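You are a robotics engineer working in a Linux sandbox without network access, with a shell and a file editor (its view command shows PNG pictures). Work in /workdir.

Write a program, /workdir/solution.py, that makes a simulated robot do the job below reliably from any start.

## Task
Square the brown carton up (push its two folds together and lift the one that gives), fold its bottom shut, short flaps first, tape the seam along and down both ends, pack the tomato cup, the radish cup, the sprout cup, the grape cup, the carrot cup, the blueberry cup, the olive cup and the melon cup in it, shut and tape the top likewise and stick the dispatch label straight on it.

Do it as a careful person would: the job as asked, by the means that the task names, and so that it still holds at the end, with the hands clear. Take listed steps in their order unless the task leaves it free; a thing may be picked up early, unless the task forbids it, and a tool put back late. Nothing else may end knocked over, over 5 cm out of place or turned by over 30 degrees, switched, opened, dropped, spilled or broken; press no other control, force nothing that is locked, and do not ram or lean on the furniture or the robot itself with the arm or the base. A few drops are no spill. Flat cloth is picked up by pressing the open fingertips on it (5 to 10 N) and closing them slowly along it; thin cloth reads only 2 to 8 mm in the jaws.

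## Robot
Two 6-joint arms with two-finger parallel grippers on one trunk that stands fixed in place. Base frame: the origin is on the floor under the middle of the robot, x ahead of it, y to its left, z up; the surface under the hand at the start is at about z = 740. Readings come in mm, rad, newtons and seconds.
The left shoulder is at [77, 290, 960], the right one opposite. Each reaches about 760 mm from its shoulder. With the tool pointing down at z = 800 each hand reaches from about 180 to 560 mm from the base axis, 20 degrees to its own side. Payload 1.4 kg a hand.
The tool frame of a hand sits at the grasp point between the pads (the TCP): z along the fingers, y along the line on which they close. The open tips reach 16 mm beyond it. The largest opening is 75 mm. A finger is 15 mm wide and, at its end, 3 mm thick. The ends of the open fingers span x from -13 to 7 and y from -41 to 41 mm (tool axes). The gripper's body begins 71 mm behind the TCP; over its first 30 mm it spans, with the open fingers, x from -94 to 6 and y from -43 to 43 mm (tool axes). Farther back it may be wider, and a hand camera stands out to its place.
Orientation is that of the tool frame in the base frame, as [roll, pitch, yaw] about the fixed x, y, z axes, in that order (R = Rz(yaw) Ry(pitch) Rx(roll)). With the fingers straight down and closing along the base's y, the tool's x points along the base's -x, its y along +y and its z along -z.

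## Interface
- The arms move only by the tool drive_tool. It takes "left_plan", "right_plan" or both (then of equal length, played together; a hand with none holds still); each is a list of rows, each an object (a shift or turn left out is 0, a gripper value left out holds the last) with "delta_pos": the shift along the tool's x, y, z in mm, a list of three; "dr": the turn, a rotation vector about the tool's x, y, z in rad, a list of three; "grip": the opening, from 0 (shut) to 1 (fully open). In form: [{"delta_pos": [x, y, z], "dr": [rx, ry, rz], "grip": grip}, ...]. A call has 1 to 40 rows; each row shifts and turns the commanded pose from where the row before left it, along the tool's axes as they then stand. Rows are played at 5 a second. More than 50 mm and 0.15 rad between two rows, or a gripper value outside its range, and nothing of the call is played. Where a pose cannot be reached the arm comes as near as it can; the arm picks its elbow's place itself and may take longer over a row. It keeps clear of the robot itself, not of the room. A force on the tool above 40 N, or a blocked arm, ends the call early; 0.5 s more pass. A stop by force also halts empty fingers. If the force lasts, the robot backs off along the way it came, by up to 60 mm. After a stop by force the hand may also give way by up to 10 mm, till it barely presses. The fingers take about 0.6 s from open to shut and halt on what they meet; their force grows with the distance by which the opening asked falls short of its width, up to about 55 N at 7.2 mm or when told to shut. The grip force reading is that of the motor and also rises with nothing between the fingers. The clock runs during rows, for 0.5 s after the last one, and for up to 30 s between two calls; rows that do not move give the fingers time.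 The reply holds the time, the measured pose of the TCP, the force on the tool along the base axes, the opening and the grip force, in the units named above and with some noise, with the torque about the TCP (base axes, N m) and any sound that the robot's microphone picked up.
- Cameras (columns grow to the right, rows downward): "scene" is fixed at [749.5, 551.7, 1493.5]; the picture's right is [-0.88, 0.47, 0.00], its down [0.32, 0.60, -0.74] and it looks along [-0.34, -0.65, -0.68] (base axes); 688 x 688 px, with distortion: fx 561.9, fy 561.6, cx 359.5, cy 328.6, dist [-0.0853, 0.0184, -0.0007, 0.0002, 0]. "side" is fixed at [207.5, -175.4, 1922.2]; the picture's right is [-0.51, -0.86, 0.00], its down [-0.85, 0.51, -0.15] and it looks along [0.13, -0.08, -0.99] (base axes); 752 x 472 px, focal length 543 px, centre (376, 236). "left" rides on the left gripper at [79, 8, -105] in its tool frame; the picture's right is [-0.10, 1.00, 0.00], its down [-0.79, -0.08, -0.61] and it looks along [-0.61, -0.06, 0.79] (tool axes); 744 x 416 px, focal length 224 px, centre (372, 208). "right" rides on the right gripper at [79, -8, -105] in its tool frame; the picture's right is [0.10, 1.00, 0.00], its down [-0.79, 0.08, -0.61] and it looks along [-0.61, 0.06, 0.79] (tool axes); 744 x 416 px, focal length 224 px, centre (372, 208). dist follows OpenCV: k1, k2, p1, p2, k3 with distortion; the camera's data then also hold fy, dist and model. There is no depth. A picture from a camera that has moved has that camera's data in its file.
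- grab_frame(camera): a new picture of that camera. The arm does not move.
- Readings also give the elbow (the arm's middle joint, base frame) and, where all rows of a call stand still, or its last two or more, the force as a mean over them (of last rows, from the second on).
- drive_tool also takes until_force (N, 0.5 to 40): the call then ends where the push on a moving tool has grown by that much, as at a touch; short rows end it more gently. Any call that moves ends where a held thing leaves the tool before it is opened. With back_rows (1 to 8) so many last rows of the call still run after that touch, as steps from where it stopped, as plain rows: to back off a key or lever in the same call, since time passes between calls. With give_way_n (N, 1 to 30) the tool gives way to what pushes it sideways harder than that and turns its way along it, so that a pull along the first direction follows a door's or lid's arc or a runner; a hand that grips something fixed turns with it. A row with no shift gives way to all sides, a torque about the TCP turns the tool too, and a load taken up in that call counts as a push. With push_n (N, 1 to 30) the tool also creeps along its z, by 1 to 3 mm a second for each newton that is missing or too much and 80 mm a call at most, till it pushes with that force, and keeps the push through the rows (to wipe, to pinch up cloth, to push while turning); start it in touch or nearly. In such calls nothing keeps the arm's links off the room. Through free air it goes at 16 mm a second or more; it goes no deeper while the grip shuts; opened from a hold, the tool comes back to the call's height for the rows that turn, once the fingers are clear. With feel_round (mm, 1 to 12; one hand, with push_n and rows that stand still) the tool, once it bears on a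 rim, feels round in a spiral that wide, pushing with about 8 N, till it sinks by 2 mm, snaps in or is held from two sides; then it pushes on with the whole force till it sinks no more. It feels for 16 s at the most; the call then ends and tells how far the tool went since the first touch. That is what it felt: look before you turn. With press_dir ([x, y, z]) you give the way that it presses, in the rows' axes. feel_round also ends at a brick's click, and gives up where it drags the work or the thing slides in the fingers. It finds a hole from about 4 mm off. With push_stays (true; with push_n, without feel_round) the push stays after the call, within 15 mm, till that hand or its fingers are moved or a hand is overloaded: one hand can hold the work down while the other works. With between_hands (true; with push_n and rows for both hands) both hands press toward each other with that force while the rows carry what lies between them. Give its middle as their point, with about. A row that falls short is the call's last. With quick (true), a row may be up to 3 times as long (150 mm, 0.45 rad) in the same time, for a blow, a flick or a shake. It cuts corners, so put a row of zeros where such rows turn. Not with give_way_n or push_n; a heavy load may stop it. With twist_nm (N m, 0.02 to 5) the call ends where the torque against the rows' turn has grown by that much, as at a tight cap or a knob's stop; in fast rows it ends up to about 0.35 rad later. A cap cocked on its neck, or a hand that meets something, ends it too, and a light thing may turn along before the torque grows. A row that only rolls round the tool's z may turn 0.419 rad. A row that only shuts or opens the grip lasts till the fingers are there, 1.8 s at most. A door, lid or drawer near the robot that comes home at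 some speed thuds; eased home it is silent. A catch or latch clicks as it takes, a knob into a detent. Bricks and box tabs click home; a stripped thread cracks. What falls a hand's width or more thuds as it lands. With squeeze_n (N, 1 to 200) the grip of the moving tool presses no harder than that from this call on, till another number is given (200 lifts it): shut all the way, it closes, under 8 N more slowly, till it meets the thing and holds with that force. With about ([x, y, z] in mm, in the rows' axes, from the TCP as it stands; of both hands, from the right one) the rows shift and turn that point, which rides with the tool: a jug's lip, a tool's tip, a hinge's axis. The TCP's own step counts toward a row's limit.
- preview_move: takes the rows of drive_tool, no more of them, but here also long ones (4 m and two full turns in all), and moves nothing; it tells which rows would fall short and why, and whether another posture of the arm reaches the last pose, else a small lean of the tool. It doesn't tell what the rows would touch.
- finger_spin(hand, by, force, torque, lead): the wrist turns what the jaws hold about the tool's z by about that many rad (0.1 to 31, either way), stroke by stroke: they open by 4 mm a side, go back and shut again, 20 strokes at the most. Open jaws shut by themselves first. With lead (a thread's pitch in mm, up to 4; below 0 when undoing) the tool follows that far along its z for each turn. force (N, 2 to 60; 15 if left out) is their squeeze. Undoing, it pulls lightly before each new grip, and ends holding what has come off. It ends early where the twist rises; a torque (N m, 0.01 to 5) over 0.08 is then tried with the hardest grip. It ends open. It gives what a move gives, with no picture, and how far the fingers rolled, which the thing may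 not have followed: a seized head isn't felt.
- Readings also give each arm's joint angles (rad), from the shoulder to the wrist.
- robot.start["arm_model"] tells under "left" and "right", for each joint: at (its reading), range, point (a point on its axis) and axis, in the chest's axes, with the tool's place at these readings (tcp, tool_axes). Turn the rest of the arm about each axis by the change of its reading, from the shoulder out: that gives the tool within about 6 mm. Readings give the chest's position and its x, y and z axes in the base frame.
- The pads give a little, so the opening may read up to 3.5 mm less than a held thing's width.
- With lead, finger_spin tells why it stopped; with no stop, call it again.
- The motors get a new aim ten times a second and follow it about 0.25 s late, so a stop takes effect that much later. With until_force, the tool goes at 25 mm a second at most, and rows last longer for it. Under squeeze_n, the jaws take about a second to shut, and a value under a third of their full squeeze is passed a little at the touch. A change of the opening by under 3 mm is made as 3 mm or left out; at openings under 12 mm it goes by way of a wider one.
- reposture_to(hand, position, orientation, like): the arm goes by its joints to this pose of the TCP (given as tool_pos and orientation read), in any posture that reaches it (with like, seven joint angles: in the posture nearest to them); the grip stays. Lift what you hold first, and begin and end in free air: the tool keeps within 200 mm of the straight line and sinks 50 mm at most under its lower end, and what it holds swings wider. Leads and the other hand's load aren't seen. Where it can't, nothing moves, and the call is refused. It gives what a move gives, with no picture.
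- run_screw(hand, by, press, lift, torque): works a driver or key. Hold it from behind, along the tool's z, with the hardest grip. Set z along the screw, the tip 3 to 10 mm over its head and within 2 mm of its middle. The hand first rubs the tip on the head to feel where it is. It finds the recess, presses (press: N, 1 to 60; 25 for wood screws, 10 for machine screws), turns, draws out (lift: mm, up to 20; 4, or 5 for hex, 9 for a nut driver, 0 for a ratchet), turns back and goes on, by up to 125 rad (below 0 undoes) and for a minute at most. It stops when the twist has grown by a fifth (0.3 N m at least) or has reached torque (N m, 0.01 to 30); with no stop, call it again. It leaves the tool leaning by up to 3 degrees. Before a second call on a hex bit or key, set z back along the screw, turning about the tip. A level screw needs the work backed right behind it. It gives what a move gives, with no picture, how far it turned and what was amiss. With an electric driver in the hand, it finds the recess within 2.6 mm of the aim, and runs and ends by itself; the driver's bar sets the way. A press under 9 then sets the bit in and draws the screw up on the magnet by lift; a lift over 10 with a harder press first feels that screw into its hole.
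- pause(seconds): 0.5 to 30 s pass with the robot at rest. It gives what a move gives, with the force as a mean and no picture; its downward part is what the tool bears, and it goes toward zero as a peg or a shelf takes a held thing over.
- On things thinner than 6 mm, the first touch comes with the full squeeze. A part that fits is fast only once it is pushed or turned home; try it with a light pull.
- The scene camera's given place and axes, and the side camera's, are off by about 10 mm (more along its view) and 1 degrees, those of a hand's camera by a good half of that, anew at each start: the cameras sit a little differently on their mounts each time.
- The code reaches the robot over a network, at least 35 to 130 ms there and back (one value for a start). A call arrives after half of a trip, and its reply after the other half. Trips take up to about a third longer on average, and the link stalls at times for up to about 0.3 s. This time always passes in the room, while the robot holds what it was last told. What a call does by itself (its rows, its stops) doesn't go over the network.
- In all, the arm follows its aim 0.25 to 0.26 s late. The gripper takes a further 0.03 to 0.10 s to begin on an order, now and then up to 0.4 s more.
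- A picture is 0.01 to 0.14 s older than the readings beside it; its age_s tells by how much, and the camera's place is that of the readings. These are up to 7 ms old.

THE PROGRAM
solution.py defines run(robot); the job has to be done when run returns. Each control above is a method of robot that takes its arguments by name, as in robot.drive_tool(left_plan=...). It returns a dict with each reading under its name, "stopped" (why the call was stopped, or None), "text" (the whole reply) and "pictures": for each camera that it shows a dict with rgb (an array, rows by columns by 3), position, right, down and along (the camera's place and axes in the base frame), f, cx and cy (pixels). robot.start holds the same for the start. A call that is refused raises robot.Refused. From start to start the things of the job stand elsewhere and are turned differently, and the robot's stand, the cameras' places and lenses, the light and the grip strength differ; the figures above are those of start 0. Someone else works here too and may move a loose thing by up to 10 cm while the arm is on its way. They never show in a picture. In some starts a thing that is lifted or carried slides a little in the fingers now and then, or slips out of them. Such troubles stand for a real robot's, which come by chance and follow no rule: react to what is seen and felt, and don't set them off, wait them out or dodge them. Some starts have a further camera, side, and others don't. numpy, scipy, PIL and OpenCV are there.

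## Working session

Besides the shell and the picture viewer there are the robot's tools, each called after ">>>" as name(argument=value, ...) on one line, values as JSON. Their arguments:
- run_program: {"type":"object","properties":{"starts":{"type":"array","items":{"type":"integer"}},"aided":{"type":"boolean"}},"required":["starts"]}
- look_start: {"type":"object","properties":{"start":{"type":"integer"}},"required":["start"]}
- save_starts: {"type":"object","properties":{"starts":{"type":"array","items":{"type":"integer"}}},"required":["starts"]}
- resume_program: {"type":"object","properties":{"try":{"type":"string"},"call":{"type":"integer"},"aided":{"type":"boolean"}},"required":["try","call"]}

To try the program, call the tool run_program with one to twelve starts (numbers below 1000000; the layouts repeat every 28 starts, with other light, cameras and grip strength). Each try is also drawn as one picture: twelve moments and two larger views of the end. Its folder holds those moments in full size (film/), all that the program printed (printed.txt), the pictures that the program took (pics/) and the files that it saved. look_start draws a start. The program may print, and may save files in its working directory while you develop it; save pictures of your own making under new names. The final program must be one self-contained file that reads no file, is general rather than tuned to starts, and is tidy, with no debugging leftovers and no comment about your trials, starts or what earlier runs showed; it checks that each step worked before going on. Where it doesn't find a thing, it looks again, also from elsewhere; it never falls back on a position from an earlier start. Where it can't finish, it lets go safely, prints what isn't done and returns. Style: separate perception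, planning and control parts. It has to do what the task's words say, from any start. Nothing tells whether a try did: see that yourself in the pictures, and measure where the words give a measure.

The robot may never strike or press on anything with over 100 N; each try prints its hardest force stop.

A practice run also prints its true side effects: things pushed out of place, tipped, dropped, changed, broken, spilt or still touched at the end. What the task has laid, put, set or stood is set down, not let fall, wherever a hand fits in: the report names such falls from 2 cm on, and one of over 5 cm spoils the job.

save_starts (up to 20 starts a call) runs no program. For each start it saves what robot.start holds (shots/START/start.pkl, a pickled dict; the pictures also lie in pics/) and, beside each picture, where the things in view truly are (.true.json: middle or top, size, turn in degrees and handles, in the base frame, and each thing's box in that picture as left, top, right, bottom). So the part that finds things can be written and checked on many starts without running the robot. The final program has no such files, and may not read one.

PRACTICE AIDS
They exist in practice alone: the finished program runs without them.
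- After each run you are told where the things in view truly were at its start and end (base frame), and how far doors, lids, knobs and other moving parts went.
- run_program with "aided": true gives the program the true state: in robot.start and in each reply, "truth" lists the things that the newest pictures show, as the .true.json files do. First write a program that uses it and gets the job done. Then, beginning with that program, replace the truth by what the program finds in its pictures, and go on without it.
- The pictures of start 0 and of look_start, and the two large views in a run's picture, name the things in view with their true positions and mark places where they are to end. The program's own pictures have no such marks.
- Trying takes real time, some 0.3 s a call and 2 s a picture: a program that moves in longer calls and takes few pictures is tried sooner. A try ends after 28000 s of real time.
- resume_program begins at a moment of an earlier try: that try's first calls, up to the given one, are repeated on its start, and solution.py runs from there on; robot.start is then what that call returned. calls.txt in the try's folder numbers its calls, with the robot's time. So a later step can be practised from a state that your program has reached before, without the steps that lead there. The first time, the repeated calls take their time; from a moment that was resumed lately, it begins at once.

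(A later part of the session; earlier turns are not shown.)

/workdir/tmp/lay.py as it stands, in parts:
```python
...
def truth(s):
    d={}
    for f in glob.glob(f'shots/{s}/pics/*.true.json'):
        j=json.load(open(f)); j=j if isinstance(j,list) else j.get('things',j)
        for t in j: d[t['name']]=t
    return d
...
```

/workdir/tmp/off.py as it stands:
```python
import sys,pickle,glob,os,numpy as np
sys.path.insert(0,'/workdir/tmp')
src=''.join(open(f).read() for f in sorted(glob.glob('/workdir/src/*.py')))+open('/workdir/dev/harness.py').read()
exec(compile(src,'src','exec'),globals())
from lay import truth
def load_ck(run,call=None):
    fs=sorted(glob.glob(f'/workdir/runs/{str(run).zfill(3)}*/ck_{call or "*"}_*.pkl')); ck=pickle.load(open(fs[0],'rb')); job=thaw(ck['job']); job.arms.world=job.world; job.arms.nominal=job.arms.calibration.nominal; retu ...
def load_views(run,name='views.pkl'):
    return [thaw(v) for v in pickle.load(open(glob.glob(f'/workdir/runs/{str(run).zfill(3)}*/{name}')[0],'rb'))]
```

View /workdir/tmp/m.png

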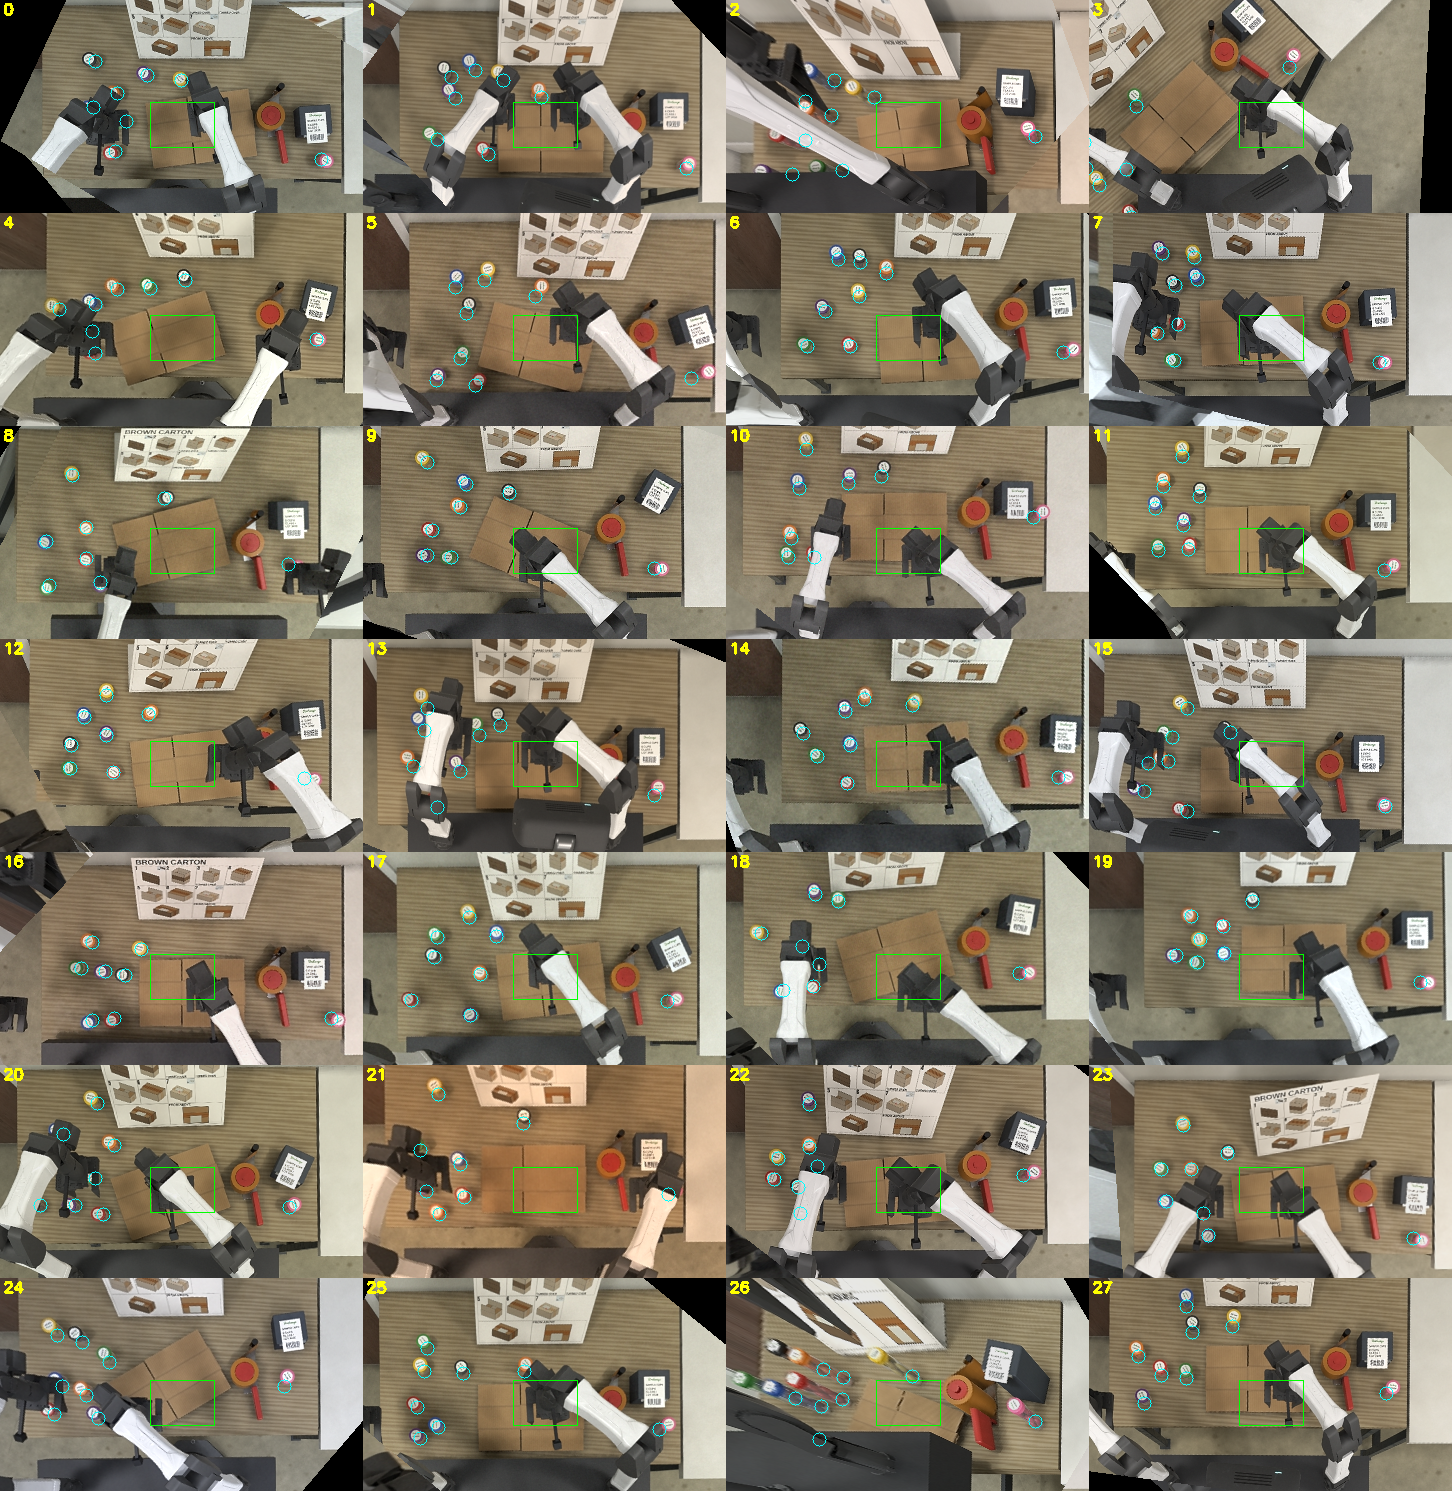

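```bash
cd /workdir
sed -n '/^def tool(/,/^def [a-z_]*(/p;/^def push(/,/^def [a-z_]*(/p' dev/ctl.py dev/tools.py dev/t0.py | head -24; sed -n '/^def scene37/,/^def move_cup/p;/^def why/,/^def /p' dev/tools.py | head -50; python3 - <<'E'
import sys; sys.path.insert(0,'/workdir/tmp'); import os; os.chdir('/workdir')
from lay import truth
for n,t in truth(11).items():
    if not n.endswith('cup'): print({k:v for k,v in t.items() if k not in('box','foot_top_z')} if 'flap' not in n or 'front bottom' in n else n)
E
```

```text
def tool(tip, z, y=Y):
    R = axes_zy(z, y)
    return pose(R, tip - R @ TIP)


def push(g, hand, T, F):
def push(g, hand, T, F):
    return g.kin[hand].loaded(T, F, apply(T, TIP))


def tip(g, hand):
def why(kin, T, room, tool_balls, skip=None):
    q = kin.inverse(T)
    if q is None: return "unreachable"
    b = arm_balls(kin, q, tool_balls); g = room.gaps(b)
    if skip is not None: g[:, skip] = 999
    s, k = np.unravel_index(g.argmin(), g.shape); m = np.minimum(q - kin.low, kin.high - q)
    other = "" if room.balls is None else " arm %.0f" % ball_gap(b, room.balls)
    return "j%d %.2f %s/b%d %.0f%s" % (m.argmin(), m.min(), room.names[s], k, g.min(), other)


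def scene37(spy, world):
def scene37(spy, world):
    spy.grab_frame('scene'); truth_things(spy,world)
    world.gun=pose(turn(Z,10),[365,-367,769])
    world.cups={'a':vec(343,474,740),'b':vec(418,387,740),'c':vec(473,492,740),'d':vec(620,210,740),'e':vec(569,384,740)}
    c=spy.truth['brown carton']; ex=heading(c['yaw'])
    world.carton=Carton(pose(axes_zx(cross(ex,Z),ex),vec(*c['centre'][:2],829)+ex*6),86)


def room_with(arms, hand, carton):
    keep=arms.world.carton; arms.world.carton=carton; r=arms.room(hand); arms.world.carton=keep; return r


def scene43(spy, world):
    spy.grab_frame('scene'); truth_things(spy,world)
    world.gun=pose(turn(Z,10),[365,-367,769])
    world.cups={'a':vec(343,474,740),'b':vec(418,387,740),'c':vec(473,492,740),'d':vec(620,210,740),'e':vec(569,384,740)}
    c=spy.truth['brown carton']; ex=heading(c['yaw'])
    k=[t['now'] if 'back' not in n else 180-t['now'] for n,t in spy.truth.items() if n.endswith(' wall') and 'now' in t]; k=k[0] if k else 90
    world.carton=Carton(pose(turn(Z,c['yaw']),vec(*c['centre'][:2],874)+cross(Z,ex)*(2+85*sind(k))+ex*85*cosd(k)),k)


def logged(run):
    import glob
    return {d["n"]: d for d in map(eval, open(glob.glob("/workdir/runs/%03d_*" % run)[0] + "/log.txt")) if d["n"] > 0}


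def logged_aim(run, n):
    return {h: np.array(T) for h, T in logged(run)[n]["aim"].items()}
{'name': 'brown carton', 'centre': [435.0, 65.0, 742.0], 'size': [250.0, 96.0, 4.0], 'yaw': -90.0, 'tilt': 0}
{'name': 'brown carton inside', 'top': [393.0, 65.0, 828.0], 'size': [238.0, 158.0], 'yaw': -90.0}
{'name': 'dispatch label', 'centre': [510.0, -475.0, 815.0], 'size': [76.0, 114.0, 0.0], 'yaw': -90.0, 'tilt': 0}
brown carton back bottom flap
{'name': 'brown carton front bottom flap', 'centre': [344.0, 65.0, 742.0], 'handles': [[309.0, 106.0, 742.0]], 'moves': 'turns', 'axis': [0.0, 1.0, 0.0], 'pivot': [387.0, 65.0, 742.0], 'now': 0.0, 'shut_open': [90.0, 0.0]}
brown carton left bottom flap
{'name': 'brown carton back wall', 'centre': [435.0, -105.0, 752.0], 'moves': 'turns', 'axis': [-1.0, 0.0, 0.0], 'pivot': [435.0, -230.0, 750.0], 'now': 178.0, 'shut_open': [90.0, 0.0]}
{'name': 'brown carton left wall', 'centre': [435.0, 105.0, 749.0], 'moves': 'turns', 'axis': [-1.0, 0.0, 0.0], 'pivot': [435.0, 20.0, 750.0], 'now': 2.0, 'shut_open': [90.0, 0.0]}
```

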